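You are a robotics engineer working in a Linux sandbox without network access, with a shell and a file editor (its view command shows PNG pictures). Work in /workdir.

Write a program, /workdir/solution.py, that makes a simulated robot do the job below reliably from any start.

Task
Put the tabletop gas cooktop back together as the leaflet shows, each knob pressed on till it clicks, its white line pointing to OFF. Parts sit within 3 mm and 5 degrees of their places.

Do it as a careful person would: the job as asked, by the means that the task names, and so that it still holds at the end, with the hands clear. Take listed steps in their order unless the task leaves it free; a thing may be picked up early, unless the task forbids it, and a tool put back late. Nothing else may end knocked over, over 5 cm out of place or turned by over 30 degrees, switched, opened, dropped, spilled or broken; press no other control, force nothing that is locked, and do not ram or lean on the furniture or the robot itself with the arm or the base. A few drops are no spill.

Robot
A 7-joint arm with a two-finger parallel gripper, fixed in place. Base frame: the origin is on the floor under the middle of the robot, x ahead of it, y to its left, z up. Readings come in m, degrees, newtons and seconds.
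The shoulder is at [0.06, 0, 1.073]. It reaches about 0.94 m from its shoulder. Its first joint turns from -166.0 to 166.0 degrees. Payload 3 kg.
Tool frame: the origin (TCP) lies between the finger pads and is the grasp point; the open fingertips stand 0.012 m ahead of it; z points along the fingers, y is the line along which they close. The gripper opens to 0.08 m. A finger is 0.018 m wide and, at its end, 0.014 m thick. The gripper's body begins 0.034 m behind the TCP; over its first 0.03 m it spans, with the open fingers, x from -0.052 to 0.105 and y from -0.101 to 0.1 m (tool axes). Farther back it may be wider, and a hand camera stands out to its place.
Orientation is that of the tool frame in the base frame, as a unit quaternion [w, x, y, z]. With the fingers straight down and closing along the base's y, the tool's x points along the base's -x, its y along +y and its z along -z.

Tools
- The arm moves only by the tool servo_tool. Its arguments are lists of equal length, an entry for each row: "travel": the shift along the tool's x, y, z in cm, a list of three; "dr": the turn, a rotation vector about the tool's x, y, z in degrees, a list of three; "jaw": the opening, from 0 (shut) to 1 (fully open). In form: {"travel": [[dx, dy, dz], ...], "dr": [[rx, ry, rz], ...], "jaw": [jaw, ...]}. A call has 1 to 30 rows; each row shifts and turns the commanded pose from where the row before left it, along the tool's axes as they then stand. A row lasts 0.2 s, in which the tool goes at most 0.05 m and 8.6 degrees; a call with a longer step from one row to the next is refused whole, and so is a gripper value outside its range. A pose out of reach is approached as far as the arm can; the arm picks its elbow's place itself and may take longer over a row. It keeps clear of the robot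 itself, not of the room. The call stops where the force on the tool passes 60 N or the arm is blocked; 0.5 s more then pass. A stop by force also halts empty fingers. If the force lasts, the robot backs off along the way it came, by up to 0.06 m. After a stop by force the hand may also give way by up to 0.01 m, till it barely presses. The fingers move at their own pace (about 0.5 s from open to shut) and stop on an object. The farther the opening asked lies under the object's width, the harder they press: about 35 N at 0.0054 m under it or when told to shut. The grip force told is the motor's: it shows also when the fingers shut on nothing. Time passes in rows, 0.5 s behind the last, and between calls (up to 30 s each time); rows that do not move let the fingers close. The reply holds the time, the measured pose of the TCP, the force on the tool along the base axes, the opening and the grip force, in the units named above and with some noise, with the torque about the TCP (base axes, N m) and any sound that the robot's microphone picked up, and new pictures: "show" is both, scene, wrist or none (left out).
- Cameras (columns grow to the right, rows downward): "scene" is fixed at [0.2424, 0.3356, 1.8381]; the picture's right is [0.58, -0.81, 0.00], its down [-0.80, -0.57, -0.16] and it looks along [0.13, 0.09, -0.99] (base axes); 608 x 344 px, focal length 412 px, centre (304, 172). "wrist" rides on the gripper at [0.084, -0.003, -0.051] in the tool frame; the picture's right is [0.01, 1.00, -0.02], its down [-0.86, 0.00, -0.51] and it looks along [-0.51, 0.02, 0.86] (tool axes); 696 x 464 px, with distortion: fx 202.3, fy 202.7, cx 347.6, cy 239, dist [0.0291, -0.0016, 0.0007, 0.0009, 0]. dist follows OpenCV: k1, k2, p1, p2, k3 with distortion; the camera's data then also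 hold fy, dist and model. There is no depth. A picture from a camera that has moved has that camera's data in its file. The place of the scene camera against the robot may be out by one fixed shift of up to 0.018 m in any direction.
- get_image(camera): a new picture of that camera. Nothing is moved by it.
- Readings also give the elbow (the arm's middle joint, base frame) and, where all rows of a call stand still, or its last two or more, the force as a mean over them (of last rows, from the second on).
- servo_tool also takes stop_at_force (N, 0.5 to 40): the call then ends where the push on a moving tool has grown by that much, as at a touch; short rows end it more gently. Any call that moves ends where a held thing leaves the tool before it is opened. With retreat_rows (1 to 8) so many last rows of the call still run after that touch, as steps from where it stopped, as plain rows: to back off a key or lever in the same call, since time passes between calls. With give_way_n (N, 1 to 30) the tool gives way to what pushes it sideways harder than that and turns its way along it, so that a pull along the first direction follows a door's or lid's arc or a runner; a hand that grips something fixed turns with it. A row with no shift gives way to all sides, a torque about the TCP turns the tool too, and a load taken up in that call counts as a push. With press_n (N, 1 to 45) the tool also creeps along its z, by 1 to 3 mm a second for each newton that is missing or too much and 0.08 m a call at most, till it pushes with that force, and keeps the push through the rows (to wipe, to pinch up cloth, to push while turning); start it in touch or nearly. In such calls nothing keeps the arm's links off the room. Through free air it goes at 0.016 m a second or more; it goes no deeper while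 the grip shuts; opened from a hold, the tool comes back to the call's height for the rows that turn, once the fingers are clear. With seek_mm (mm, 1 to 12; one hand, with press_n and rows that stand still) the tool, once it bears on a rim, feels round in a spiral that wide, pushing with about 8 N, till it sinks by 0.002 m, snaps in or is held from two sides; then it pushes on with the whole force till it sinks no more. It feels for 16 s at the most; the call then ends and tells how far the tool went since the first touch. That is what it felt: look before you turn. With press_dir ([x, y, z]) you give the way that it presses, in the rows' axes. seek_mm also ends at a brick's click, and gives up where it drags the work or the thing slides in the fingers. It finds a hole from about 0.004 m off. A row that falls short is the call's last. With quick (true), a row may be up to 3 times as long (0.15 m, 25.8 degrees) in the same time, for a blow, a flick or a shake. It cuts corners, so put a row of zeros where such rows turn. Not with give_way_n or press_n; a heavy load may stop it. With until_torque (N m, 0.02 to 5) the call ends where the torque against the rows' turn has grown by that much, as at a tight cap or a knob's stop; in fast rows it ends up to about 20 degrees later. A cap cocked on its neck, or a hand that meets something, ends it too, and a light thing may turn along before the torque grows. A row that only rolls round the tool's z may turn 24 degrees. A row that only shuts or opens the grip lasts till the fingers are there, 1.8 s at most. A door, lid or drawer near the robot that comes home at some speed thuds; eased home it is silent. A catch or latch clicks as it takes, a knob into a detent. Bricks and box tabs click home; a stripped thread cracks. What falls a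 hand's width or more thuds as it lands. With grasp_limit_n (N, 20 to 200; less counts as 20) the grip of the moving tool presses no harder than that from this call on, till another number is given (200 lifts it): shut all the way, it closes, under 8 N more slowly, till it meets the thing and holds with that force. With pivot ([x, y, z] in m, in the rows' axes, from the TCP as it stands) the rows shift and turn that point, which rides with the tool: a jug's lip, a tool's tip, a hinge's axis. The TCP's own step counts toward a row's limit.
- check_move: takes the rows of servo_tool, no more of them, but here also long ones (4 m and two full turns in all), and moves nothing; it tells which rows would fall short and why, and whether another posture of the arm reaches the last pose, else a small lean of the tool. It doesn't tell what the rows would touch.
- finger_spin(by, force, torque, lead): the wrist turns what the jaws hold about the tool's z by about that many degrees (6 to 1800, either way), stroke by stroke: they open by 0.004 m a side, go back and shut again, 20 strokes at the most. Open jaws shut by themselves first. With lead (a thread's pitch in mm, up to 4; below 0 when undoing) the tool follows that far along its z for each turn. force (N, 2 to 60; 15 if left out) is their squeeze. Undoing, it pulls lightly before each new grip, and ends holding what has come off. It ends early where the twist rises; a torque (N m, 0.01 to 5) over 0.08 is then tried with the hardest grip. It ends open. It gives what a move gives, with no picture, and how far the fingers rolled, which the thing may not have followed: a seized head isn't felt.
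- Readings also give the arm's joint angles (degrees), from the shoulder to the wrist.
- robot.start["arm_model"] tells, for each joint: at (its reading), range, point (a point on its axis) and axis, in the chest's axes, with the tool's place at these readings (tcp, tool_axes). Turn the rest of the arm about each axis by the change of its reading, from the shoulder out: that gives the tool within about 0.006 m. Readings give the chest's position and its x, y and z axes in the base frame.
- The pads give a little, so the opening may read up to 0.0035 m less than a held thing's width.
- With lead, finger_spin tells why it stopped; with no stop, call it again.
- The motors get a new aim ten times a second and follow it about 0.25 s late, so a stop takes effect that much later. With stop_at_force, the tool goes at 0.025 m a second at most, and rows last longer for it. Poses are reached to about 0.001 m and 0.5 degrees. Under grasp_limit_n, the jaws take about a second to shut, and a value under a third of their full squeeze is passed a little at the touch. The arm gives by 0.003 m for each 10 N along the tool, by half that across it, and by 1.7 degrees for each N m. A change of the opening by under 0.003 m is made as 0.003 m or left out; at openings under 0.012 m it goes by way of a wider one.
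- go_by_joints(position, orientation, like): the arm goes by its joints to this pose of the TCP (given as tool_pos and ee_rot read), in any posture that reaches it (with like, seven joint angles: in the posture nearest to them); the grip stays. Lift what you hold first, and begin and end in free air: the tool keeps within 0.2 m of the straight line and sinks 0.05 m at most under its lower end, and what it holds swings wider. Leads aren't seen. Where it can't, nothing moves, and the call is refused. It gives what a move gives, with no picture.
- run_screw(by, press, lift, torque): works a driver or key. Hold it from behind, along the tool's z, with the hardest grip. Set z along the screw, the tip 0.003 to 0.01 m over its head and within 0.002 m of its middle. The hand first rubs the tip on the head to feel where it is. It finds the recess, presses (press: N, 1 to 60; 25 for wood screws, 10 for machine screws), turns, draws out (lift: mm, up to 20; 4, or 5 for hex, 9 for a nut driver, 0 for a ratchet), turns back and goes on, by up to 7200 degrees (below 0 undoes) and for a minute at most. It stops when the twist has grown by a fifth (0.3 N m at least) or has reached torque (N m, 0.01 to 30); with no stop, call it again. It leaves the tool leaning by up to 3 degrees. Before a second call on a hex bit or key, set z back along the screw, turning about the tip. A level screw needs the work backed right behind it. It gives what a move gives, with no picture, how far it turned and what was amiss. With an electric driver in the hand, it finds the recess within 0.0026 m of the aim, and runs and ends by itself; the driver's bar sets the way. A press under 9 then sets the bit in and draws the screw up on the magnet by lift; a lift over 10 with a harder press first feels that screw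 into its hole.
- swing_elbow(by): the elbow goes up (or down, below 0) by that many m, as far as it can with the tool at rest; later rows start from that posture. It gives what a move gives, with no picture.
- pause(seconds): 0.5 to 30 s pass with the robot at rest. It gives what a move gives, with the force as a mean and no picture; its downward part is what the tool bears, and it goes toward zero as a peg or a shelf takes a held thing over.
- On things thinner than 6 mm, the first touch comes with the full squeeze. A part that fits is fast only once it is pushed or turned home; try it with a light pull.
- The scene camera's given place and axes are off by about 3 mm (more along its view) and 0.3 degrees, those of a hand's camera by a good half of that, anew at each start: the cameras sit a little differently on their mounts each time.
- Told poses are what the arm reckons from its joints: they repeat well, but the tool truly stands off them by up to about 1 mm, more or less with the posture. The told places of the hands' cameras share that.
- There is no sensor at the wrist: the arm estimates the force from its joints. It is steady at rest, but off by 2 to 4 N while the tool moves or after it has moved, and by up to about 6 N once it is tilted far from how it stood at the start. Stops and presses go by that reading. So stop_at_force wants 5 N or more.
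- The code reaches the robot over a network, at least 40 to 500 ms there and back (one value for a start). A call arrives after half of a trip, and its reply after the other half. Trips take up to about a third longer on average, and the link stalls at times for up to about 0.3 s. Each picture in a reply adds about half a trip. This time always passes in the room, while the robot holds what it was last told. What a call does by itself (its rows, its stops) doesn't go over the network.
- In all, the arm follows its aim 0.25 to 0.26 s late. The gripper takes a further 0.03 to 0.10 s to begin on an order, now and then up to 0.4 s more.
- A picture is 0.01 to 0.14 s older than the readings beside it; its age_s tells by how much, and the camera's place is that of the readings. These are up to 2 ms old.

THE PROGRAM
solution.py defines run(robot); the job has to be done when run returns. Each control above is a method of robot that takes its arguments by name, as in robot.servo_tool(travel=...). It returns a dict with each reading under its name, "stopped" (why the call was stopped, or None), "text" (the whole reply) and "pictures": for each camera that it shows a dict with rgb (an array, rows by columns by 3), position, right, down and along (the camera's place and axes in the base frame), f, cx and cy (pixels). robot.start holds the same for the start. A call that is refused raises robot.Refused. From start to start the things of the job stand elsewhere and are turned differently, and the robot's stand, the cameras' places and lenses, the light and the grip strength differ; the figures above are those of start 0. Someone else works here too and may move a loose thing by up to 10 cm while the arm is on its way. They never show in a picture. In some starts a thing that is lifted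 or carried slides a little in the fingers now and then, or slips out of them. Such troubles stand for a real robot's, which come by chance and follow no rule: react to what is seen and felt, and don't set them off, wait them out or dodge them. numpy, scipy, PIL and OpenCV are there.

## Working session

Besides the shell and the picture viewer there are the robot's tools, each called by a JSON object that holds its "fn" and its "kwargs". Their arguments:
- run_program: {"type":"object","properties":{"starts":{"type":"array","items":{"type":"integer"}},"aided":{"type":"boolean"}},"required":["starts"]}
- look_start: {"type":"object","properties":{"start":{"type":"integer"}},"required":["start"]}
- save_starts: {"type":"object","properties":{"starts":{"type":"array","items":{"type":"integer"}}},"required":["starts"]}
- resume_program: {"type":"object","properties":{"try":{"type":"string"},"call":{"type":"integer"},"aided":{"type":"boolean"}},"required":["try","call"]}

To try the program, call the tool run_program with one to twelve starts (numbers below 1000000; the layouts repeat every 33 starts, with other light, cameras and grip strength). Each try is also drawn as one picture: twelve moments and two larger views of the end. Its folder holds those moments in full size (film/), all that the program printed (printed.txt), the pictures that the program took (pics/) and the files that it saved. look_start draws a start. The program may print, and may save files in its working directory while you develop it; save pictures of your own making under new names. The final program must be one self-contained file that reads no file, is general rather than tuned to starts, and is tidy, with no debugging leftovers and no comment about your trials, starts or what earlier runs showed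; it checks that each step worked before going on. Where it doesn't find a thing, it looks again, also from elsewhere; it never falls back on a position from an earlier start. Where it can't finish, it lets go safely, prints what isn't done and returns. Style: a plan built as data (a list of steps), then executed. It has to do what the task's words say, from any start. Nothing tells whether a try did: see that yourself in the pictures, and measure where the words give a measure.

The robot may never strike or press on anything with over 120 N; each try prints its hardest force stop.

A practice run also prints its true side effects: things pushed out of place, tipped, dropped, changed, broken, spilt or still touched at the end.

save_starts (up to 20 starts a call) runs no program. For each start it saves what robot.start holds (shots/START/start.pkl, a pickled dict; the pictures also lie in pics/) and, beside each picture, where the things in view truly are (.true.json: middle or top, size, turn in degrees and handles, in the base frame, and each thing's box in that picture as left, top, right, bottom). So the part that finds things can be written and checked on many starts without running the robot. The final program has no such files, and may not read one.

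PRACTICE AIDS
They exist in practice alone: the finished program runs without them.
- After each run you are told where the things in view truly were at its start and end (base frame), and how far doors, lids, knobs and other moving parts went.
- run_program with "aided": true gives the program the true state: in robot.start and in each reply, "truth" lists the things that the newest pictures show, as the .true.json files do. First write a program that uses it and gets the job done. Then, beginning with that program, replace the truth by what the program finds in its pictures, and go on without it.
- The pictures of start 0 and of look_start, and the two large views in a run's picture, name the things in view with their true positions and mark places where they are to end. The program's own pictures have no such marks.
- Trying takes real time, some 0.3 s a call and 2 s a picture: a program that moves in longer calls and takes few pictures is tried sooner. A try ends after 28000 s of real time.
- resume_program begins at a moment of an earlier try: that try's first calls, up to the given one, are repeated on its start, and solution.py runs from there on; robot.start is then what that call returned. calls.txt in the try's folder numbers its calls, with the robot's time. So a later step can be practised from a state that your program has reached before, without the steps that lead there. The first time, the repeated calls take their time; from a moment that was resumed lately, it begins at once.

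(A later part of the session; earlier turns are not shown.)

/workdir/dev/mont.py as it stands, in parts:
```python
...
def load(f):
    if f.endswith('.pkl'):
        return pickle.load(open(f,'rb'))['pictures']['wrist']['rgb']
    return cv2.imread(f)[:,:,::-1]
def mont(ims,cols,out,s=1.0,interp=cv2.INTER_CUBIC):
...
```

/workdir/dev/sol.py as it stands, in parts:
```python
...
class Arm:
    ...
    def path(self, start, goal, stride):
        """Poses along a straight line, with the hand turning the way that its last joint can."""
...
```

{"fn": "run_program", "kwargs": {"starts": [0,1,2,8], "aided": true}}

```text
start 0: the program ran to its end; ended at 236 s after 130 calls; force stops 0; side effects: none; picture: runs/007_start0/film.png
truly, at the start (base frame, m): large drip bowl middle [0.166, 0.649, 0.757], turned -48.0 degrees; large burner head middle [0.224, 0.5, 0.758], turned 140.0 degrees; large burner cap middle [0.391, 0.346, 0.755], turned -57.0 degrees; large pan support middle [0.29, 0.776, 0.774], turned -48.0 degrees; small drip bowl middle [0.576, 0.209, 0.757], turned 142.0 degrees; small burner head middle [0.466, 0.272, 0.758], turned -95.0 degrees; small burner cap middle [0.295, 0.436, 0.755], turned -74.0 degrees; small pan support middle [0.736, 0.323, 0.774], turned 61.0 degrees; cooktop knob middle [0.08, 0.716, 0.761], turned -54.0 degrees; cooktop knob middle [0.69, 0.147, 0.761], turned -48.0 degrees
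truly, at the end (base frame, m): large drip bowl middle [0.173, 0.635, 0.757], turned 113.0 degrees; large burner head middle [0.224, 0.5, 0.758], turned 140.0 degrees; large burner cap middle [0.391, 0.346, 0.755], turned -57.0 degrees; large pan support middle [0.29, 0.776, 0.774], turned -48.0 degrees; small drip bowl middle [0.576, 0.209, 0.757], turned 142.0 degrees; small burner head middle [0.466, 0.272, 0.758], turned -95.0 degrees; small burner cap middle [0.295, 0.436, 0.755], turned -74.0 degrees; small pan support middle [0.736, 0.323, 0.774], turned 61.0 degrees; cooktop knob middle [0.08, 0.716, 0.761], turned -54.0 degrees; cooktop knob middle [0.69, 0.147, 0.761], turned -48.0 degrees; tabletop gas cooktop middle [0.479, 0.509, 0.781], turned -48.0 degrees; cooktop board middle [0.445, 0.478, 0.744], turned -48.0 degrees; cooktop leaflet middle [0.646, 0.725, 0.872], turned -52.0 degrees
st 3 slack 99
large drip bowl: it isn't seen in the fingers
  [80 t=148 cpu=0.1] check_hold w=3.0 score 0.86 d=[ 0.   0.  -0.1] r=[-0.2  0.  -0. ] ERR [-0.1  0.1  1.2] tilt 0.3/0 at [-105.1   30.    38.3] yaw 75 lean 0.3
  [82 t=151 cpu=0.2] check_hold w=3.0 score 0.73 d=[-0. -0. -0.] r=[ 0.1 -0.1  0. ] ERR [0.5 0.1 0.2] tilt 0.2/0 at [-104.6   30.5   20.3] yaw 75 lean 0.2
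  [82 t=151 cpu=0.0] aim goal [-0.1 -0. ] off [ 0.2  0.  21.4] twist 3 slack 98
large drip bowl: it isn't seen in the fingers
  [91 t=165 cpu=0.1] check_hold w=3.0 score 0.84 d=[ 0. -0.  0.] r=[-0.  0. -0.] ERR [0.8 0.1 0.5] tilt 0.3/0 at [-104.4   30.7   37.6] yaw 75 lean 0.3
  [93 t=167 cpu=0.2] check_hold w=3.0 score 0.74 d=[ 0. -0. -0.] r=[-0.   0.1  0. ] ERR [-0.1  0.7  1.1] tilt 0.1/0 at [-104.7   29.8   21.2] yaw 75 lean 0.1
  [93 t=167 cpu=0.0] aim goal [-0.2 -0.3] off [ 0.4 -0.3 21.7] twist 3 slack 99
large drip bowl: it isn't seen in the fingers
  [101 t=180 cpu=0.1] check_hold w=3.0 score 0.83 d=[-0.   0.   0.1] r=[ 0.1 -0.1 -0. ] ERR [-0.1  0.7  0.4] tilt 0.7/0 at [-105.4   30.4   36.5] yaw 75 lean 0.7
  [103 t=182 cpu=0.2] check_hold w=3.0 score 0.73 d=[ 0.  -0.  -0.1] r=[0.  0.1 0. ] ERR [0.6 1.  0.1] tilt 0.1/0 at [-105.1   29.8   21.2] yaw 75 lean 0.1
  [103 t=182 cpu=0.0] aim goal [-0.2 -0.2] off [-0.1 -0.2 21.7] twist 3 slack 99
large drip bowl: it isn't seen in the fingers
  [112 t=197 cpu=0.1] check_hold w=3.0 score 0.84 d=[-0.   0.1 -0. ] r=[-0.1 -0.  -0. ] ERR [0.1 0.5 0.4] tilt 0.3/0 at [-105.2   30.5   37.5] yaw 75 lean 0.3
  [114 t=199 cpu=0.2] check_hold w=3.0 score 0.72 d=[ 0.1 -0.  -0.1] r=[-0.1  0.2  0. ] ERR [-0.1 -0.1  0.6] tilt 0.6/0 at [-104.9   29.8   20.7] yaw 75 lean 0.6
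  [114 t=199 cpu=0.0] aim goal [-0.3 -0.2] off [ 0.1 -0.4 21.6] twist 3 slack 98
large drip bowl: it isn't seen in the fingers
  [123 t=219 cpu=0.1] check_hold w=3.0 score 0.67 d=[-0.3 -0.2  0.4] r=[ 0.8 -0.7 -0. ] ERR [0.3 0.1 0.5] tilt 0.9/0 at [-300.4 -140.7  -25.4] yaw -150 lean 0.9
  [125] release at [-300.5 -139.5  -48.5] yaw -150 lean 0.4 F [-0.5, -0.4, 0.7]
not done: large drip bowl
not done: small drip bowl
not done: large burner head
not done: small burner head
not done: large burner cap
not done: small burner cap
not done: large pan support
not done: small pan support
not done: left knob
not done: right knob
FINAL BAD 257.8/-50 232.1/-50 229.8/-58 202.1/-58 260.8/-72 281.7/-72 221.0/-50/y-0 198.3/-50/y19 382.9/-53/y-6 364.0/-53/y-0 clicks 0
END cpu 15 calls 130 t 235 fmax 3

start 1: the program ran to its end; ended at 214 s after 139 calls; force stops 0; side effects: none; picture: runs/007_start1/film.png
truly, at the start (base frame, m): large drip bowl middle [0.574, 0.509, 0.76], turned -80.0 degrees; large burner head middle [0.523, 0.333, 0.761], turned -12.0 degrees; large burner cap middle [0.605, 0.126, 0.758], turned -26.0 degrees; large pan support middle [0.747, 0.549, 0.777], turned -80.0 degrees; small drip bowl middle [0.682, -0.246, 0.76], turned -70.0 degrees; small burner head middle [0.602, 0.038, 0.761], turned 104.0 degrees; small burner cap middle [0.565, 0.252, 0.758], turned -114.0 degrees; small pan support middle [0.916, -0.176, 0.777], turned -124.0 degrees; cooktop knob middle [0.569, 0.624, 0.764], turned -72.0 degrees; cooktop knob middle [0.708, -0.149, 0.764], turned 111.0 degrees
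truly, at the end (base frame, m): large drip bowl middle [0.571, 0.494, 0.76], turned -70.0 degrees; large burner head middle [0.523, 0.333, 0.761], turned -12.0 degrees; large burner cap middle [0.605, 0.126, 0.758], turned -26.0 degrees; large pan support middle [0.747, 0.549, 0.777], turned -80.0 degrees; small drip bowl middle [0.682, -0.246, 0.76], turned -70.0 degrees; small burner head middle [0.602, 0.038, 0.761], turned 104.0 degrees; small burner cap middle [0.565, 0.252, 0.758], turned -114.0 degrees; small pan support middle [0.916, -0.176, 0.777], turned -124.0 degrees; cooktop knob middle [0.569, 0.624, 0.764], turned -72.0 degrees; cooktop knob middle [0.708, -0.149, 0.764], turned 111.0 degrees; tabletop gas cooktop middle [0.763, 0.222, 0.784], turned -80.0 degrees; cooktop board middle [0.718, 0.214, 0.747], turned -80.0 degrees; cooktop leaflet middle [1.036, 0.269, 0.875], turned -87.0 degrees
e drip bowl: it isn't seen in the fingers
  [90 t=139 cpu=0.1] check_hold w=3.9 score 0.63 d=[-0.2 -0.4  1.1] r=[-0.   0.2 -0. ] ERR [0.6 0.2 0.1] tilt 0.6/1 at [-103.8   30.    37.7] yaw 75 lean 0.6
  [92 t=141 cpu=0.1] check_hold w=3.9 score 0.66 d=[ 0.2  0.3 -1. ] r=[ 0.1 -0.2  0. ] ERR [-0.2  0.2  1.3] tilt 0.4/1 at [-105.    29.5   22.9] yaw 75 lean 0.4
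  [92 t=141 cpu=0.0] aim goal [ 0.4 -0.3] off [-0.3  0.6 22.8] twist 10 slack 36
large drip bowl: it isn't seen in the fingers
  [100 t=153 cpu=0.1] check_hold w=3.9 score 0.64 d=[-0.1 -0.3  0.7] r=[-0.   0.3 -0. ] ERR [0.7 0.2 0.7] tilt 0.2/0 at [-104.8   30.3   37.3] yaw 75 lean 0.2
  [102 t=155 cpu=0.2] check_hold w=3.9 score 0.64 d=[ 0.1  0.3 -0.9] r=[-0.  -0.4  0. ] ERR [0.  0.2 1.3] tilt 0.3/0 at [-104.9   29.7   21.9] yaw 75 lean 0.3
  [102 t=155 cpu=0.0] aim goal [ 0.3 -0.1] off [-0.3  0.6 21.7] twist 10 slack 36
large drip bowl: it isn't seen in the fingers
  [110 t=167 cpu=0.2] check_hold w=3.9 score 0.60 d=[-0.2 -0.3  1. ] r=[-0.   0.2 -0. ] ERR [ 0.  -0.5  0.6] tilt 0.2/0 at [-104.3   29.6   37.2] yaw 75 lean 0.2
  [112 t=169 cpu=0.2] check_hold w=3.9 score 0.69 d=[ 0.1  0.1 -0.7] r=[ 0.2 -0.3  0. ] ERR [ 0.2 -0.3  1.3] tilt 0.4/0 at [-105.4   30.    22. ] yaw 75 lean 0.4
  [112 t=169 cpu=0.0] aim goal [ 0.2 -0.2] off [ 0.2  0.6 22. ] twist 10 slack 36
large drip bowl: it isn't seen in the fingers
  [120 t=181 cpu=0.2] check_hold w=3.9 score 0.62 d=[-0.1 -0.1  0.7] r=[-0.2  0.3 -0. ] ERR [ 0.7 -0.4  0.2] tilt 0.6/1 at [-104.2   30.1   36.8] yaw 75 lean 0.6
  [122 t=183 cpu=0.2] check_hold w=3.9 score 0.69 d=[ 0.1  0.2 -0.9] r=[ 0.2 -0.3  0. ] ERR [0.1 0.4 1.1] tilt 0.5/0 at [-105.1   29.9   22.7] yaw 75 lean 0.5
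  [122 t=183 cpu=0.0] aim goal [ 0.2 -0.3] off [ 0.2  0.6 22.6] twist 10 slack 36
large drip bowl: it isn't seen in the fingers
  [132 t=201 cpu=0.1] check_hold w=3.9 score 0.61 d=[-0.  -0.   0.2] r=[-0.  -0.1  0. ] ERR [0.3 0.3 1.6] tilt 0.0/0 at [-300.4 -139.5  -25.8] yaw 90 lean 0.0
  [134] release at [-300.2 -139.6  -49.4] yaw 90 lean 0.2 F [0.0, -0.4, 0.1]
not done: large drip bowl
not done: small drip bowl
not done: large burner head
not done: small burner head
not done: large burner cap
not done: small burner cap
not done: large pan support
not done: small pan support
not done: left knob
not done: right knob
FINAL BAD 258.7/-50 381.0/-50 248.3/-58 219.8/-58 263.5/-72 280.1/-72 220.0/-50/y0 308.8/-50/y-44 384.9/-54/y8 312.8/-54/y-169 clicks 0
END cpu 16 calls 139 t 213 fmax 3

start 2: the program ran to its end; ended at 226 s after 139 calls; force stops 0; side effects: none; picture: runs/007_start2/film.png
truly, at the start (base frame, m): large drip bowl middle [0.104, 0.612, 0.755], turned -31.0 degrees; large burner head middle [0.431, 0.384, 0.756], turned 21.0 degrees; large burner cap middle [0.165, 0.488, 0.753], turned -133.0 degrees; large pan support middle [0.186, 0.769, 0.772], turned -31.0 degrees; small drip bowl middle [0.634, 0.272, 0.755], turned 128.0 degrees; small burner head middle [0.35, 0.42, 0.756], turned 54.0 degrees; small burner cap middle [0.519, 0.336, 0.753], turned -89.0 degrees; small pan support middle [0.774, 0.449, 0.772], turned -7.0 degrees; cooktop knob middle [0.005, 0.693, 0.759], turned 174.0 degrees; cooktop knob middle [0.769, 0.277, 0.759], turned -73.0 degrees
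truly, at the end (base frame, m): large drip bowl middle [0.124, 0.616, 0.755], turned -30.0 degrees; large burner head middle [0.431, 0.384, 0.756], turned 21.0 degrees; large burner cap middle [0.165, 0.488, 0.753], turned -133.0 degrees; large pan support middle [0.186, 0.769, 0.772], turned -31.0 degrees; small drip bowl middle [0.634, 0.272, 0.755], turned 128.0 degrees; small burner head middle [0.35, 0.42, 0.756], turned 54.0 degrees; small burner cap middle [0.519, 0.336, 0.753], turned -89.0 degrees; small pan support middle [0.774, 0.449, 0.772], turned -7.0 degrees; cooktop knob middle [0.005, 0.693, 0.759], turned 174.0 degrees; cooktop knob middle [0.769, 0.277, 0.759], turned -73.0 degrees; tabletop gas cooktop middle [0.446, 0.57, 0.779], turned -31.0 degrees; cooktop board middle [0.422, 0.53, 0.742], turned -31.0 degrees; cooktop leaflet middle [0.637, 0.795, 0.87], turned -31.0 degrees
lack 99
large drip bowl: it isn't seen in the fingers
  [89 t=147 cpu=0.2] check_hold w=2.9 score 0.73 d=[-0.1 -0.1  0.1] r=[-0.  -0.2  0. ] ERR [0.8 0.6 0.2] tilt 0.2/0 at [-105.   30.   38.] yaw 15 lean 0.2
  [91 t=150 cpu=0.2] check_hold w=2.9 score 0.70 d=[ 0.1  0.1 -0.1] r=[-0.   0.2 -0. ] ERR [ 0.6 -0.2  0.9] tilt 0.2/0 at [-105.3   30.    20.7] yaw 15 lean 0.2
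  [91 t=150 cpu=0.0] aim goal [-0.2 -0. ] off [-0.1  0.2 20.5] twist 5 slack 98
large drip bowl: it isn't seen in the fingers
  [99 t=162 cpu=0.2] check_hold w=2.9 score 0.73 d=[-0.1 -0.1  0. ] r=[ 0.  -0.2  0. ] ERR [ 0.8 -0.6  0.7] tilt 0.2/0 at [-104.9   29.8   38.4] yaw 15 lean 0.2
  [101 t=164 cpu=0.1] check_hold w=2.9 score 0.71 d=[ 0.1  0.1 -0.1] r=[-0.1  0.2 -0. ] ERR [0.3 0.5 1.1] tilt 0.3/0 at [-105.8   30.4   21.9] yaw 15 lean 0.3
  [101 t=164 cpu=0.0] aim goal [-0.2 -0.1] off [-0.4  0.9 22.2] twist 5 slack 97
large drip bowl: it isn't seen in the fingers
  [110 t=177 cpu=0.2] check_hold w=2.9 score 0.73 d=[-0.1 -0.1  0.1] r=[ 0.  -0.3  0. ] ERR [ 0.5 -0.4  0.8] tilt 0.3/0 at [-104.4   30.3   38.6] yaw 15 lean 0.3
  [112 t=179 cpu=0.2] check_hold w=2.9 score 0.71 d=[ 0.1  0.  -0. ] r=[ 0.   0.2 -0. ] ERR [0.2 0.3 1.2] tilt 0.5/1 at [-105.8   30.1   21. ] yaw 15 lean 0.5
  [112 t=179 cpu=0.0] aim goal [-0.  -0.5] off [-0.4  1.1 20.9] twist 5 slack 97
large drip bowl: it isn't seen in the fingers
  [120 t=192 cpu=0.2] check_hold w=2.9 score 0.74 d=[-0.  -0.1  0. ] r=[ 0.3 -0.1  0. ] ERR [1.  0.  0.5] tilt 0.5/0 at [-104.4   29.6   38.3] yaw 15 lean 0.5
  [122 t=194 cpu=0.2] check_hold w=2.9 score 0.73 d=[0.  0.1 0.1] r=[-0.2  0.1 -0. ] ERR [0.3 0.2 0.5] tilt 0.4/0 at [-105.8   30.2   21.3] yaw 15 lean 0.4
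  [122 t=194 cpu=0.0] aim goal [-0.1 -0.1] off [-0.2  0.7 21.2] twist 5 slack 98
large drip bowl: it isn't seen in the fingers
  [132 t=212 cpu=0.0] check_hold w=2.9 score 0.83 d=[-0.1 -0.  -0.1] r=[ 0.  -0.2  0. ] ERR [0.2 0.4 1. ] tilt 0.2/0 at [-300.5 -120.   -24.2] yaw 30 lean 0.2
  [134] release at [-300.  -120.2  -50. ] yaw 30 lean 0.2 F [2.6, -0.5, 1.9]
not done: large drip bowl
not done: small drip bowl
not done: large burner head
not done: small burner head
not done: large burner cap
not done: small burner cap
not done: large pan support
not done: small pan support
not done: left knob
not done: right knob
FINAL BAD 246.6/-50 272.1/-50 268.9/-58 236.8/-58 257.7/-72 201.1/-72 220.5/-50/y-0 231.9/-50/y24 397.9/-53/y-155 382.4/-53/y-42 clicks 0
END cpu 16 calls 139 t 225 fmax 5

start 8: the program ran to its end; ended at 179 s after 122 calls; force stops 0; side effects: none; picture: runs/007_start8/film.png
truly, at the start (base frame, m): large drip bowl middle [0.217, 0.706, 0.767], turned -43.0 degrees; large burner head middle [0.423, 0.425, 0.768], turned 29.0 degrees; large burner cap middle [0.283, 0.568, 0.765], turned -65.0 degrees; large pan support middle [0.331, 0.841, 0.784], turned -43.0 degrees; small drip bowl middle [0.706, 0.209, 0.767], turned 107.0 degrees; small burner head middle [0.51, 0.38, 0.768], turned 144.0 degrees; small burner cap middle [0.362, 0.525, 0.765], turned 55.0 degrees; small pan support middle [0.831, 0.41, 0.784], turned 58.0 degrees; cooktop knob middle [0.127, 0.753, 0.771], turned 44.0 degrees; cooktop knob middle [0.892, 0.316, 0.771], turned -179.0 degrees; tabletop gas cooktop middle [0.54, 0.59, 0.791], turned -43.0 degrees; cooktop board middle [0.509, 0.556, 0.754], turned -43.0 degrees
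truly, at the end (base frame, m): large drip bowl middle [0.482, 0.682, 0.817], turned -56.0 degrees; large burner head middle [0.423, 0.425, 0.768], turned 29.0 degrees; large burner cap middle [0.283, 0.568, 0.765], turned -65.0 degrees; large pan support middle [0.331, 0.841, 0.784], turned -43.0 degrees; small drip bowl middle [0.644, 0.534, 0.817], turned 123.0 degrees; small burner head middle [0.51, 0.38, 0.768], turned 144.0 degrees; small burner cap middle [0.362, 0.525, 0.765], turned 55.0 degrees; small pan support middle [0.831, 0.41, 0.784], turned 58.0 degrees; cooktop knob middle [0.127, 0.753, 0.771], turned 44.0 degrees; cooktop knob middle [0.892, 0.316, 0.771], turned -179.0 degrees; tabletop gas cooktop middle [0.542, 0.592, 0.791], turned -43.0 degrees; cooktop board middle [0.509, 0.556, 0.754], turned -43.0 degrees; cooktop leaflet middle [0.73, 0.796, 0.882], turned -35.0 degrees
] tilt 0.3/0
      small burner cap 1.00 at [ -85.6 -165.8  -50.7] yaw 43 lean 0.0 ERR [-1.  -0.1 -0.8] tilt 0.0/0
      large pan support 1.00 at [-325.2   44.6  -50.1] yaw 90 lean 0.2 ERR [-0.9  1.1 -0.4] tilt 0.2/0 dyaw -0.1
      small pan support 0.99 at [334.3  72.1 -50.6] yaw 101 lean 0.3 ERR [-0.9  1.1 -0.9] tilt 0.3/0 dyaw 0.0
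      cooktop knob 0.98 at [-413.6 -159.3  -51.2] yaw 86 lean 0.4 ERR [-0.9  0.9 -1.3] tilt 0.3/0 dyaw -0.8
      cooktop knob 0.98 at [443.6  46.1 -51. ] yaw -133 lean 0.2 ERR [ 0.   1.5 -1.2] tilt 0.2/0 dyaw 2.9
      small drip bowl 0.88 at [-124.2   21.3   18.6] yaw 43 lean 3.7 ERR [-183.7  154.1   18.3] tilt 3.7/0
      large burner head 0.85 at [  27.5 -195.9  -49.9] yaw 43 lean 2.1 ERR [-0.4  0.8 -0.1] tilt 2.1/0
      small burner head 0.59 at [ 127.7 -168.   -54.4] yaw 44 lean 13.0 ERR [ 3.3 -1.4 -4.8] tilt 13.0/0
  [107 t=163 cpu=0.3] measure small drip bowl True 0.80 at [-107.3   17.8   18.6] yaw 43 lean 0.8 ERR [-173.4  139.6   18.3] tilt 0.8/0
  [107 t=163 cpu=0.1] choose_grasp w=3 cost 0.0 fits=True at [ 37.1 -37.1  17.5] twist -10 tilt 1 slack 31
  [110 t=166 cpu=0.4] measure small drip bowl True 0.80 at [-101.3   18.    15.4] yaw 43 lean 1.4 ERR [-168.9  135.7   15.1] tilt 1.4/0
small drip bowl: it has been moved
  [112 t=168 cpu=0.1] measure small drip bowl True 0.97 at [-106.1   18.5   17.5] yaw 43 lean 3.0 ERR [-172.3  139.4   17.2] tilt 3.0/0
  [112 t=168 cpu=0.1] choose_grasp w=3 cost 0.0 fits=True at [ 37.1 -37.1  17.5] twist -10 tilt 3 slack 34
  [115 t=171 cpu=0.4] measure small drip bowl True 0.73 at [-100.3   16.7   15.7] yaw 43 lean 0.7 ERR [-169.   134.    15.4] tilt 0.7/0
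small drip bowl: it has been moved
  [117 t=173 cpu=0.3] measure small drip bowl True 0.72 at [-101.3   11.3   24.5] yaw 43 lean 0.5 ERR [-173.3  130.9   24.2] tilt 0.5/0
  [117 t=173 cpu=0.1] choose_grasp w=3 cost 0.0 fits=True at [ 37.1 -37.1  17.5] twist -9 tilt 1 slack 35
  [119 t=175 cpu=0.5] measure small drip bowl True 0.74 at [-99.7  16.5  16.7] yaw 43 lean 1.0 ERR [-168.7  133.4   16.4] tilt 1.0/0
small drip bowl: it has been moved
not done: small drip bowl
not done: large burner head
not done: small burner head
not done: large burner cap
not done: small burner cap
not done: large pan support
not done: small pan support
not done: left knob
not done: right knob
FINAL BAD 1.6/0 4.4/0 262.4/-58 199.8/-58 227.8/-72 279.4/-72 219.2/-50/y0 224.7/-50/y11 374.2/-53/y87 421.1/-53/y-136 clicks 0
END cpu 26 calls 122 t 179 fmax 9
```

```bash
cd /workdir && ls runs/007_start0; head -32 runs/007_start0/printed.txt | cut -c1-220; echo; head -70 runs/007_start8/printed.txt | cut -c1-220 | grep -v '^      [a-z]'
```

```text
calls.txt
film
film.png
log.pkl
pics
printed.txt
solution.py
  [4 t=6 cpu=2.8] find_cooktop [479.7 504.5 792.7] -47.91
  [15 t=35 cpu=0.0] feel_plate 798.1 seen 796.8 true z 798
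  [15 t=35 cpu=0.4] calibrate [477.2 506.1 798. ] -47.81 cam [0.6 1.9 0.9] [-1.5  1.3  1.9]/10deg
  [26 t=54 cpu=6.6] survey 
      large burner cap 1.00 at [  62.1 -171.4  -51.1] yaw 48 lean 0.1 ERR [ 0.9 -1.  -1. ] tilt 0.1/0
      small burner cap 1.00 at [ -69.4 -181.4  -51.3] yaw 48 lean 0.0 ERR [ 1.2 -0.3 -1.3] tilt 0.0/0
      large pan support 1.00 at [-324.5   43.1  -50.1] yaw 90 lean 0.1 ERR [ 1.1 -0.5 -0.3] tilt 0.1/0 dyaw 0.2
      small pan support 0.99 at [311.1  69.5 -50.5] yaw 109 lean 0.1 ERR [ 1.6 -0.7 -0.5] tilt 0.1/0 dyaw -0.2
      cooktop knob 0.98 at [-422.2 -152.8  -50.8] yaw -7 lean 0.2 ERR [ 0.4  0.2 -0.8] tilt 0.2/0 dyaw -0.4
      cooktop knob 0.96 at [411.  -82.8 -51. ] yaw -0 lean 0.2 ERR [ 1.8 -1.1 -0.9] tilt 0.2/0 dyaw -0.1
      large burner head 0.80 at [-163.7 -191.3  -49.9] yaw 48 lean 0.1 ERR [ 1.6 -1.1  0.1] tilt 0.1/0
      small drip bowl 0.79 at [ 286.5 -125.7  -52.6] yaw 48 lean 0.0 ERR [ 0.4  0.4 -2.6] tilt 0.0/0
      large drip bowl 0.75 at [-314.6 -133.9  -52.4] yaw 48 lean 0.2 ERR [ 0.7  0.3 -2.5] tilt 0.2/0
      small burner head 0.73 at [ 162.5 -164.3  -46.9] yaw 50 lean 24.9 ERR [ 1.  -0.1  2.2] tilt 24.9/0
  [29 t=67 cpu=0.0] measure large drip bowl True 0.91 at [-315.7 -133.2  -51.6] yaw 48 lean 0.6 ERR [ 0.4  1.6 -1.7] tilt 0.6/0
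  [29 t=67 cpu=0.2] choose_grasp w=3 cost 0.0 fits=True at [ 31.3 -54.1  17.5] twist -47 tilt 1 slack 185
  [31 t=71 cpu=0.1] measure large drip bowl True 0.84 at [-315.6 -133.6  -50.3] yaw 48 lean 0.3 ERR [ 0.3  1.1 -0.4] tilt 0.2/0
  [36 t=80 cpu=0.0] check_hold w=3.0 score 0.84 d=[-0.7  0.2 -1.2] r=[ 0.2 -0.   0. ] ERR [0.5 0.4 0.7] tilt 0.2/0 at [-314.8 -132.5  -25.2] yaw 48 lean 0.2
  [39 t=85 cpu=0.1] check_hold w=3.0 score 0.85 d=[-0.   0.   0.1] r=[-0.1  0.1  0. ] ERR [0.4 0.6 0.7] tilt 0.3/0 at [-104.4   30.    37.7] yaw 75 lean 0.3
  [41 t=88 cpu=0.2] check_hold w=3.0 score 0.69 d=[ 0.1 -0.  -0.2] r=[-0.1  0.3  0. ] ERR [0.5 0.  0.3] tilt 0.3/0 at [-105.3   29.6   20.4] yaw 75 lean 0.3
  [41 t=88 cpu=0.0] aim goal [-0.1 -0.3] off [-0.4  0.2 20.7] twist 4 slack 98
large drip bowl: it isn't seen in the fingers
  [49 t=101 cpu=0.1] check_hold w=3.0 score 0.84 d=[-0.1  0.   0.1] r=[ 0.  -0.2 -0. ] ERR [-0.   0.2  0.9] tilt 0.2/0 at [-105.    30.2   38. ] yaw 75 lean 0.2
  [51 t=103 cpu=0.2] check_hold w=3.0 score 0.72 d=[ 0.  -0.1 -0.1] r=[0.1 0.1 0. ] ERR [0.6 0.7 0.4] tilt 0.3/0 at [-104.3   30.3   20.5] yaw 75 lean 0.2
  [51 t=103 cpu=0.0] aim goal [-0.3 -0.1] off [ 0.9 -0.8 20.9] twist 4 slack 98
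large drip bowl: it isn't seen in the fingers
  [59 t=116 cpu=0.1] check_hold w=3.0 score 0.84 d=[-0.   0.   0.1] r=[-0.  -0.1 -0. ] ERR [0.1 0.3 0.9] tilt 0.2/0 at [-105.    30.3   38. ] yaw 75 lean 0.2
  [61 t=119 cpu=0.2] check_hold w=3.0 score 0.71 d=[ 0. -0. -0.] r=[0. 0. 0.] ERR [0.2 0.4 0.2] tilt 0.3/0 at [-105.1   30.5   20.3] yaw 75 lean 0.3
  [61 t=119 cpu=0.0] aim goal [-0.3 -0.1] off [ 0.5  0.2 20.7] twist 3 slack 98
large drip bowl: it isn't seen in the fingers
  [70 t=133 cpu=0.1] check_hold w=3.0 score 0.86 d=[-0.   0.   0.1] r=[-0.1 -0.  -0. ] ERR [ 0.4 -0.1  0.7] tilt 0.2/0 at [-103.8   29.6   37.8] yaw 75 lean 0.2
  [72 t=135 cpu=0.2] check_hold w=3.0 score 0.68 d=[ 0. -0. -0.] r=[ 0.1 -0.  -0. ] ERR [ 0.3 -0.   1. ] tilt 0.2/0 at [-104.6   30.3   20.1] yaw 75 lean 0.2

  [4 t=5 cpu=2.8] find_cooktop [539.1 587.4 803. ] -43.08
  [15 t=31 cpu=0.0] feel_plate 807.9 seen 807.0 true z 808
  [15 t=31 cpu=0.4] calibrate [536.9 587.3 807.8] -43.15 cam [ 2.1 -0.5 -1.5] [-2.9  0.8 -1.5]/10deg
  [24 t=42 cpu=6.5] survey 
  [26 t=50 cpu=0.0] measure large drip bowl True 0.84 at [-315.5 -132.4  -51. ] yaw 43 lean 0.1 ERR [-0.8  0.5 -1.3] tilt 0.1/0
  [26 t=50 cpu=0.2] choose_grasp w=3 cost 0.0 fits=True at [-62.5   0.   17.5] twist 7 tilt 0 slack 89
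  [28 t=52 cpu=0.1] measure large drip bowl True 0.84 at [-315.5 -132.3  -50.4] yaw 43 lean 0.2 ERR [-0.8  0.6 -0.7] tilt 0.2/0
  [33 t=60 cpu=0.0] check_hold w=2.6 score 0.78 d=[ 0.9  0.4 -0.3] r=[-0.2  0.4  0. ] ERR [-0.6  0.8  0.7] tilt 0.1/0 at [-315.6 -133.4  -25.1] yaw 43 lean 0.1
  [37 t=65 cpu=0.0] check_hold w=2.6 score 0.76 d=[-0.   0.   0.1] r=[-0.1 -0.   0. ] ERR [-0.   1.2  0.1] tilt 0.3/0 at [-105.8   29.6   38.4] yaw 30 lean 0.3
  [39 t=67 cpu=0.1] check_hold w=2.6 score 0.71 d=[-0.   0.3  0. ] r=[-0.8 -0.1  0. ] ERR [-0.1  1.3  0.3] tilt 0.9/0 at [-105.3   30.2   21.6] yaw 30 lean 0.9
  [39 t=67 cpu=0.0] aim goal [0.2 0.8] off [-0.5 -0.3 21.5] twist 14 slack 25
  [42 t=72 cpu=0.1] check_hold w=2.6 score 0.48 d=[0.1 0.5 0. ] r=[ 0.2 -0.1  0. ] ERR [-0.8  0.9  0.6] tilt 0.3/1 at [-105.4   31.     0.8] yaw 30 lean 0.3
  [42] release at [-105.3   30.7    0.7] yaw 30 lean 0.2 F [-1.5, -0.8, 0.3]
  [47 t=78 cpu=0.0] sits large drip bowl True 0.67 off [-0.1  1.5 -0.5] ERR [-0.2  1.1 -0.8] tilt 0.1/0
  [50 t=83 cpu=0.0] measure small drip bowl True 0.92 at [ 381.5 -160.1  -51. ] yaw 43 lean 0.1 ERR [-0.2  0.6 -1.3] tilt 0.1/0
  [50 t=83 cpu=0.2] choose_grasp w=3 cost 0.0 fits=True at [ 13.6 -50.7  17.5] twist 1 tilt 0 slack 123
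  [53 t=86 cpu=0.1] measure small drip bowl True 0.83 at [ 381.2 -160.1  -50.2] yaw 43 lean 0.5 ERR [-0.5  0.7 -0.5] tilt 0.5/0
  [58 t=93 cpu=0.0] check_hold w=3.6 score 0.86 d=[-0.2  0.  -0.6] r=[ 0.2 -0.1  0. ] ERR [-0.5  0.3  0.7] tilt 0.4/0 at [ 380.8 -159.7  -25. ] yaw 43 lean 0.4
  [61 t=98 cpu=0.2] check_hold w=3.6 score 0.73 d=[-0.1  0.1 -0. ] r=[-0.2  0.  -0. ] ERR [-0.9  0.7  0.6] tilt 0.4/0 at [114.7  30.1  38.9] yaw 60 lean 0.4
  [63 t=100 cpu=0.0] check_hold w=3.6 score 0.75 d=[ 0.2 -0.2 -0.3] r=[ 0.2  0.1 -0. ] ERR [-0.7  0.4  0.7] tilt 0.3/0 at [115.1  29.9  22. ] yaw 60 lean 0.3
  [63 t=100 cpu=0.0] aim goal [0.2 0.2] off [-0.7 -0.3 21.7] twist -7 slack 27
  [66 t=105 cpu=0.1] check_hold w=3.6 score 0.61 d=[ 3.8 -2.3 -0.7] r=[-0.7 -0.6 -1.5] ERR [-2.  -4.3  1.4] tilt 1.3/1 at [116.5  26.5   1.7] yaw 61 lean 1.3 !!SLIDE
  [70 t=110 cpu=0.2] check_hold w=3.6 score 0.58 d=[ 0.4  0.2 -0.6] r=[-0.   0.2 -0. ] ERR [-2.7 -4.   1. ] tilt 0.4/0 at [115.4  29.7   1.3] yaw 60 lean 0.4
  [70] release at [115.3  29.5   1.4] yaw 60 lean 0.3 F [-2.2, -2.5, -0.2]
  [76 t=116 cpu=0.0] sits small drip bowl False 0.83 off [ 0.3 -0.5  1.4] ERR [-2.8 -4.1  1.1] tilt 0.3/0
  [79 t=120 cpu=0.1] sits small drip bowl False 0.83 off [ 0.3 -0.5  1.4] ERR [-2.8 -4.1  1.1] tilt 0.3/0
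small drip bowl: it doesn't sit in its place
  [81 t=123 cpu=0.3] measure small drip bowl False 0.83 at [115.3  29.5   1.4] yaw 60 lean 0.3 ERR [-2.8 -4.1  1.1] tilt 0.3/0
  [84 t=128 cpu=0.3] measure small drip bowl True 0.62 at [-99.5  19.1  24.6] yaw 42 lean 2.2 ERR [-166.7  134.9   24.3] tilt 2.2/0
  [84 t=128 cpu=0.1] choose_grasp w=3 cost 0.0 fits=True at [ 45.5 -26.3  17.5] twist 4 tilt 2 slack 24
  [86 t=130 cpu=0.5] measure small drip bowl False 0.62 at [-99.5  19.1  24.6] yaw 42 lean 2.2 ERR [-166.7  134.9   24.3] tilt 2.2/0
small drip bowl: it has been moved
  [88 t=132 cpu=0.3] measure small drip bowl True 0.74 at [-102.8   13.2   22.8] yaw 42 lean 1.8 ERR [-173.1  133.    22.5] tilt 1.7/0
  [88 t=132 cpu=0.2] choose_grasp w=3 cost 0.0 fits=True at [ 45.5 -26.3  17.5] twist 4 tilt 2 slack 28
  [90 t=134 cpu=0.5] measure small drip bowl False 0.74 at [-102.8   13.2   22.8] yaw 42 lean 1.8 ERR [-173.1  133.    22.5] tilt 1.7/0
small drip bowl: it has been moved
  [92 t=136 cpu=0.1] measure small drip bowl True 0.80 at [-102.7   12.4   22.7] yaw 42 lean 1.5 ERR [-173.6  132.3   22.4] tilt 1.5/0
  [92 t=136 cpu=0.2] choose_grasp w=3 cost 0.0 fits=True at [ 45.5 -26.3  17.5] twist 4 tilt 2 slack 28
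  [94 t=138 cpu=0.4] measure small drip bowl False 0.80 at [-102.7   12.4   22.7] yaw 42 lean 1.5 ERR [-173.6  132.3   22.4] tilt 1.5/0
small drip bowl: it has been moved
  [96 t=140 cpu=0.3] measure small drip bowl False 0.80 at [-102.7   12.4   22.7] yaw 42 lean 1.5 ERR [-173.6  132.3   22.4] tilt 1.5/0
small drip bowl: it isn't where it was seen
  [104 t=152 cpu=7.3] survey 
  [107 t=163 cpu=0.3] measure small drip bowl True 0.80 at [-107.3   17.8   18.6] yaw 43 lean 0.8 ERR [-173.4  139.6   18.3] tilt 0.8/0
  [107 t=163 cpu=0.1] choose_grasp w=3 cost 0.0 fits=True at [ 37.1 -37.1  17.5] twist -10 tilt 1 slack 31
  [110 t=166 cpu=0.4] measure small drip bowl True 0.80 at [-101.3   18.    15.4] yaw 43 lean 1.4 ERR [-168.9  135.7   15.1] tilt 1.4/0
small drip bowl: it has been moved
  [112 t=168 cpu=0.1] measure small drip bowl True 0.97 at [-106.1   18.5   17.5] yaw 43 lean 3.0 ERR [-172.3  139.4   17.2] tilt 3.0/0
  [112 t=168 cpu=0.1] choose_grasp w=3 cost 0.0 fits=True at [ 37.1 -37.1  17.5] twist -10 tilt 3 slack 34
  [115 t=171 cpu=0.4] measure small drip bowl True 0.73 at [-100.3   16.7   15.7] yaw 43 lean 0.7 ERR [-169.   134.    15.4] tilt 0.7/0
small drip bowl: it has been moved
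```

```bash
cd /workdir && cat dev/mont.py; ls runs/007_start0/pics | head -30 | tr '\n' ' '; python - <<'EOF'
import sys; sys.path.insert(0,'dev')
from mont import *
import glob
from PIL import Image
import numpy as np
def L(r,n): return np.array(Image.open(f'runs/{r}/pics/{n:03d}_wrist.png').convert('RGB'))[::-1,::-1]
import os
for r in ['007_start0','007_start8','007_start1']: print(r,[os.path.basename(f)[:3] for f in sorted(glob.glob(f'runs/{r}/pics/*wrist.png'))][:24])
EOF
```

```text
import sys,pickle,numpy as np,cv2
def load(f):
    if f.endswith('.pkl'):
        return pickle.load(open(f,'rb'))['pictures']['wrist']['rgb']
    return cv2.imread(f)[:,:,::-1]
def mont(ims,cols,out,s=1.0,interp=cv2.INTER_CUBIC):
    ims=[cv2.resize(np.ascontiguousarray(i),None,fx=s,fy=s,interpolation=interp) for i in ims]
    h=max(i.shape[0] for i in ims);w=max(i.shape[1] for i in ims)
    rows=(len(ims)+cols-1)//cols
    W=np.zeros((h*rows,w*cols,3),np.uint8)
    for k,i in enumerate(ims):
        if i.ndim==2: i=np.dstack([i]*3)
        W[h*(k//cols):h*(k//cols)+i.shape[0],w*(k%cols):w*(k%cols)+i.shape[1]]=i
    cv2.imwrite(out,W[:,:,::-1])
000_scene.json 000_scene.png 000_wrist.json 000_wrist.png 001_scene.json 001_scene.png 005_wrist.json 005_wrist.png 007_wrist.json 007_wrist.png 010_wrist.json 010_wrist.png 013_wrist.json 013_wrist.png 015_wrist.json 015_wrist.png 026_wrist.json 026_wrist.png 030_wrist.json 030_wrist.png 034_wrist.json 034_wrist.png 038_wrist.json 038_wrist.png 041_wrist.json 041_wrist.png 047_wrist.json 047_wrist.png 051_wrist.json 051_wrist.png 007_start0 ['000', '005', '007', '010', '013', '015', '026', '030', '034', '038', '041', '047', '051', '054', '058', '064', '066', '070', '076', '079', '083', '090', '092', '096']
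007_start8 ['000', '004', '007', '009', '012', '014', '023', '026', '029', '032', '034', '040', '045', '047', '051', '057', '060', '064', '070', '074', '076', '080', '084', '091']
007_start1 ['000', '005', '007', '011', '014', '016', '025', '028', '031', '034', '036', '044', '049', '051', '057', '062', '069', '072', '074', '078', '084', '086', '091', '096']
```

```bash
cd /workdir && cat > dev/rl.py <<'EOF'
"""load a run's log with its pictures"""
import pickle,glob,json,os,numpy as np,cv2,sys
sys.path.insert(0,'/workdir/dev')
from mont import mont
def rdir(r):
    return r if os.path.isdir(r) else sorted(glob.glob(f'/workdir/runs/{r}*'))[-1]
def pic(f):
    d=json.load(open(f[:-4]+'.json')); d=dict(d); d['rgb']=np.ascontiguousarray(cv2.imread(f)[:,:,::-1]); return d
def files(r):
    r=rdir(r); start,log=pickle.load(open(r+'/log.pkl','rb')); m={}
    for cam in('wrist','scene'):
        fs=sorted(glob.glob(f'{r}/pics/*_{cam}.png'),key=lambda f:int(os.path.basename(f).split('_')[0]))
        m[0,cam]=fs[0]
        idx=[i+1 for i,l in enumerate(log) if l[0]=='get_image' and l[1]['camera']==cam]
        for i,f in zip(idx,fs[1:]): m[i,cam]=f
    return start,log,m
def im(r,n,cam='wrist'):
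    m=files(r)[2]; k=max(i for i,c in m if c==cam and i<=n); a=cv2.imread(m[k,cam])[:,:,::-1]
    return a[::-1,::-1] if cam=='wrist' else a
EOF
cat runs/007_start0/pics/005_wrist.json; echo; python - <<'EOF'
import sys; sys.path.insert(0,'/workdir/dev')
from rl import *
mont([im('007_start0',41),im('007_start0',44),im('007_start1',92),im('007_start1',95),im('007_start8',66),im('007_start8',76)],2,'/tmp/a.png')
EOF
```

```text
{"position": [0.3172, 0.3138, 1.1635], "right": [-0.7892, 0.6137, 0.0222], "down": [0.5365, 0.6714, 0.5114], "along": [0.2989, 0.4155, -0.8591], "f": 202.3, "cx": 347.6, "cy": 239.0, "fy": 202.7, "dist": [0.0291, -0.0016, 0.0007, 0.0009, 0], "model": "radial", "age_s": 0.043}
```

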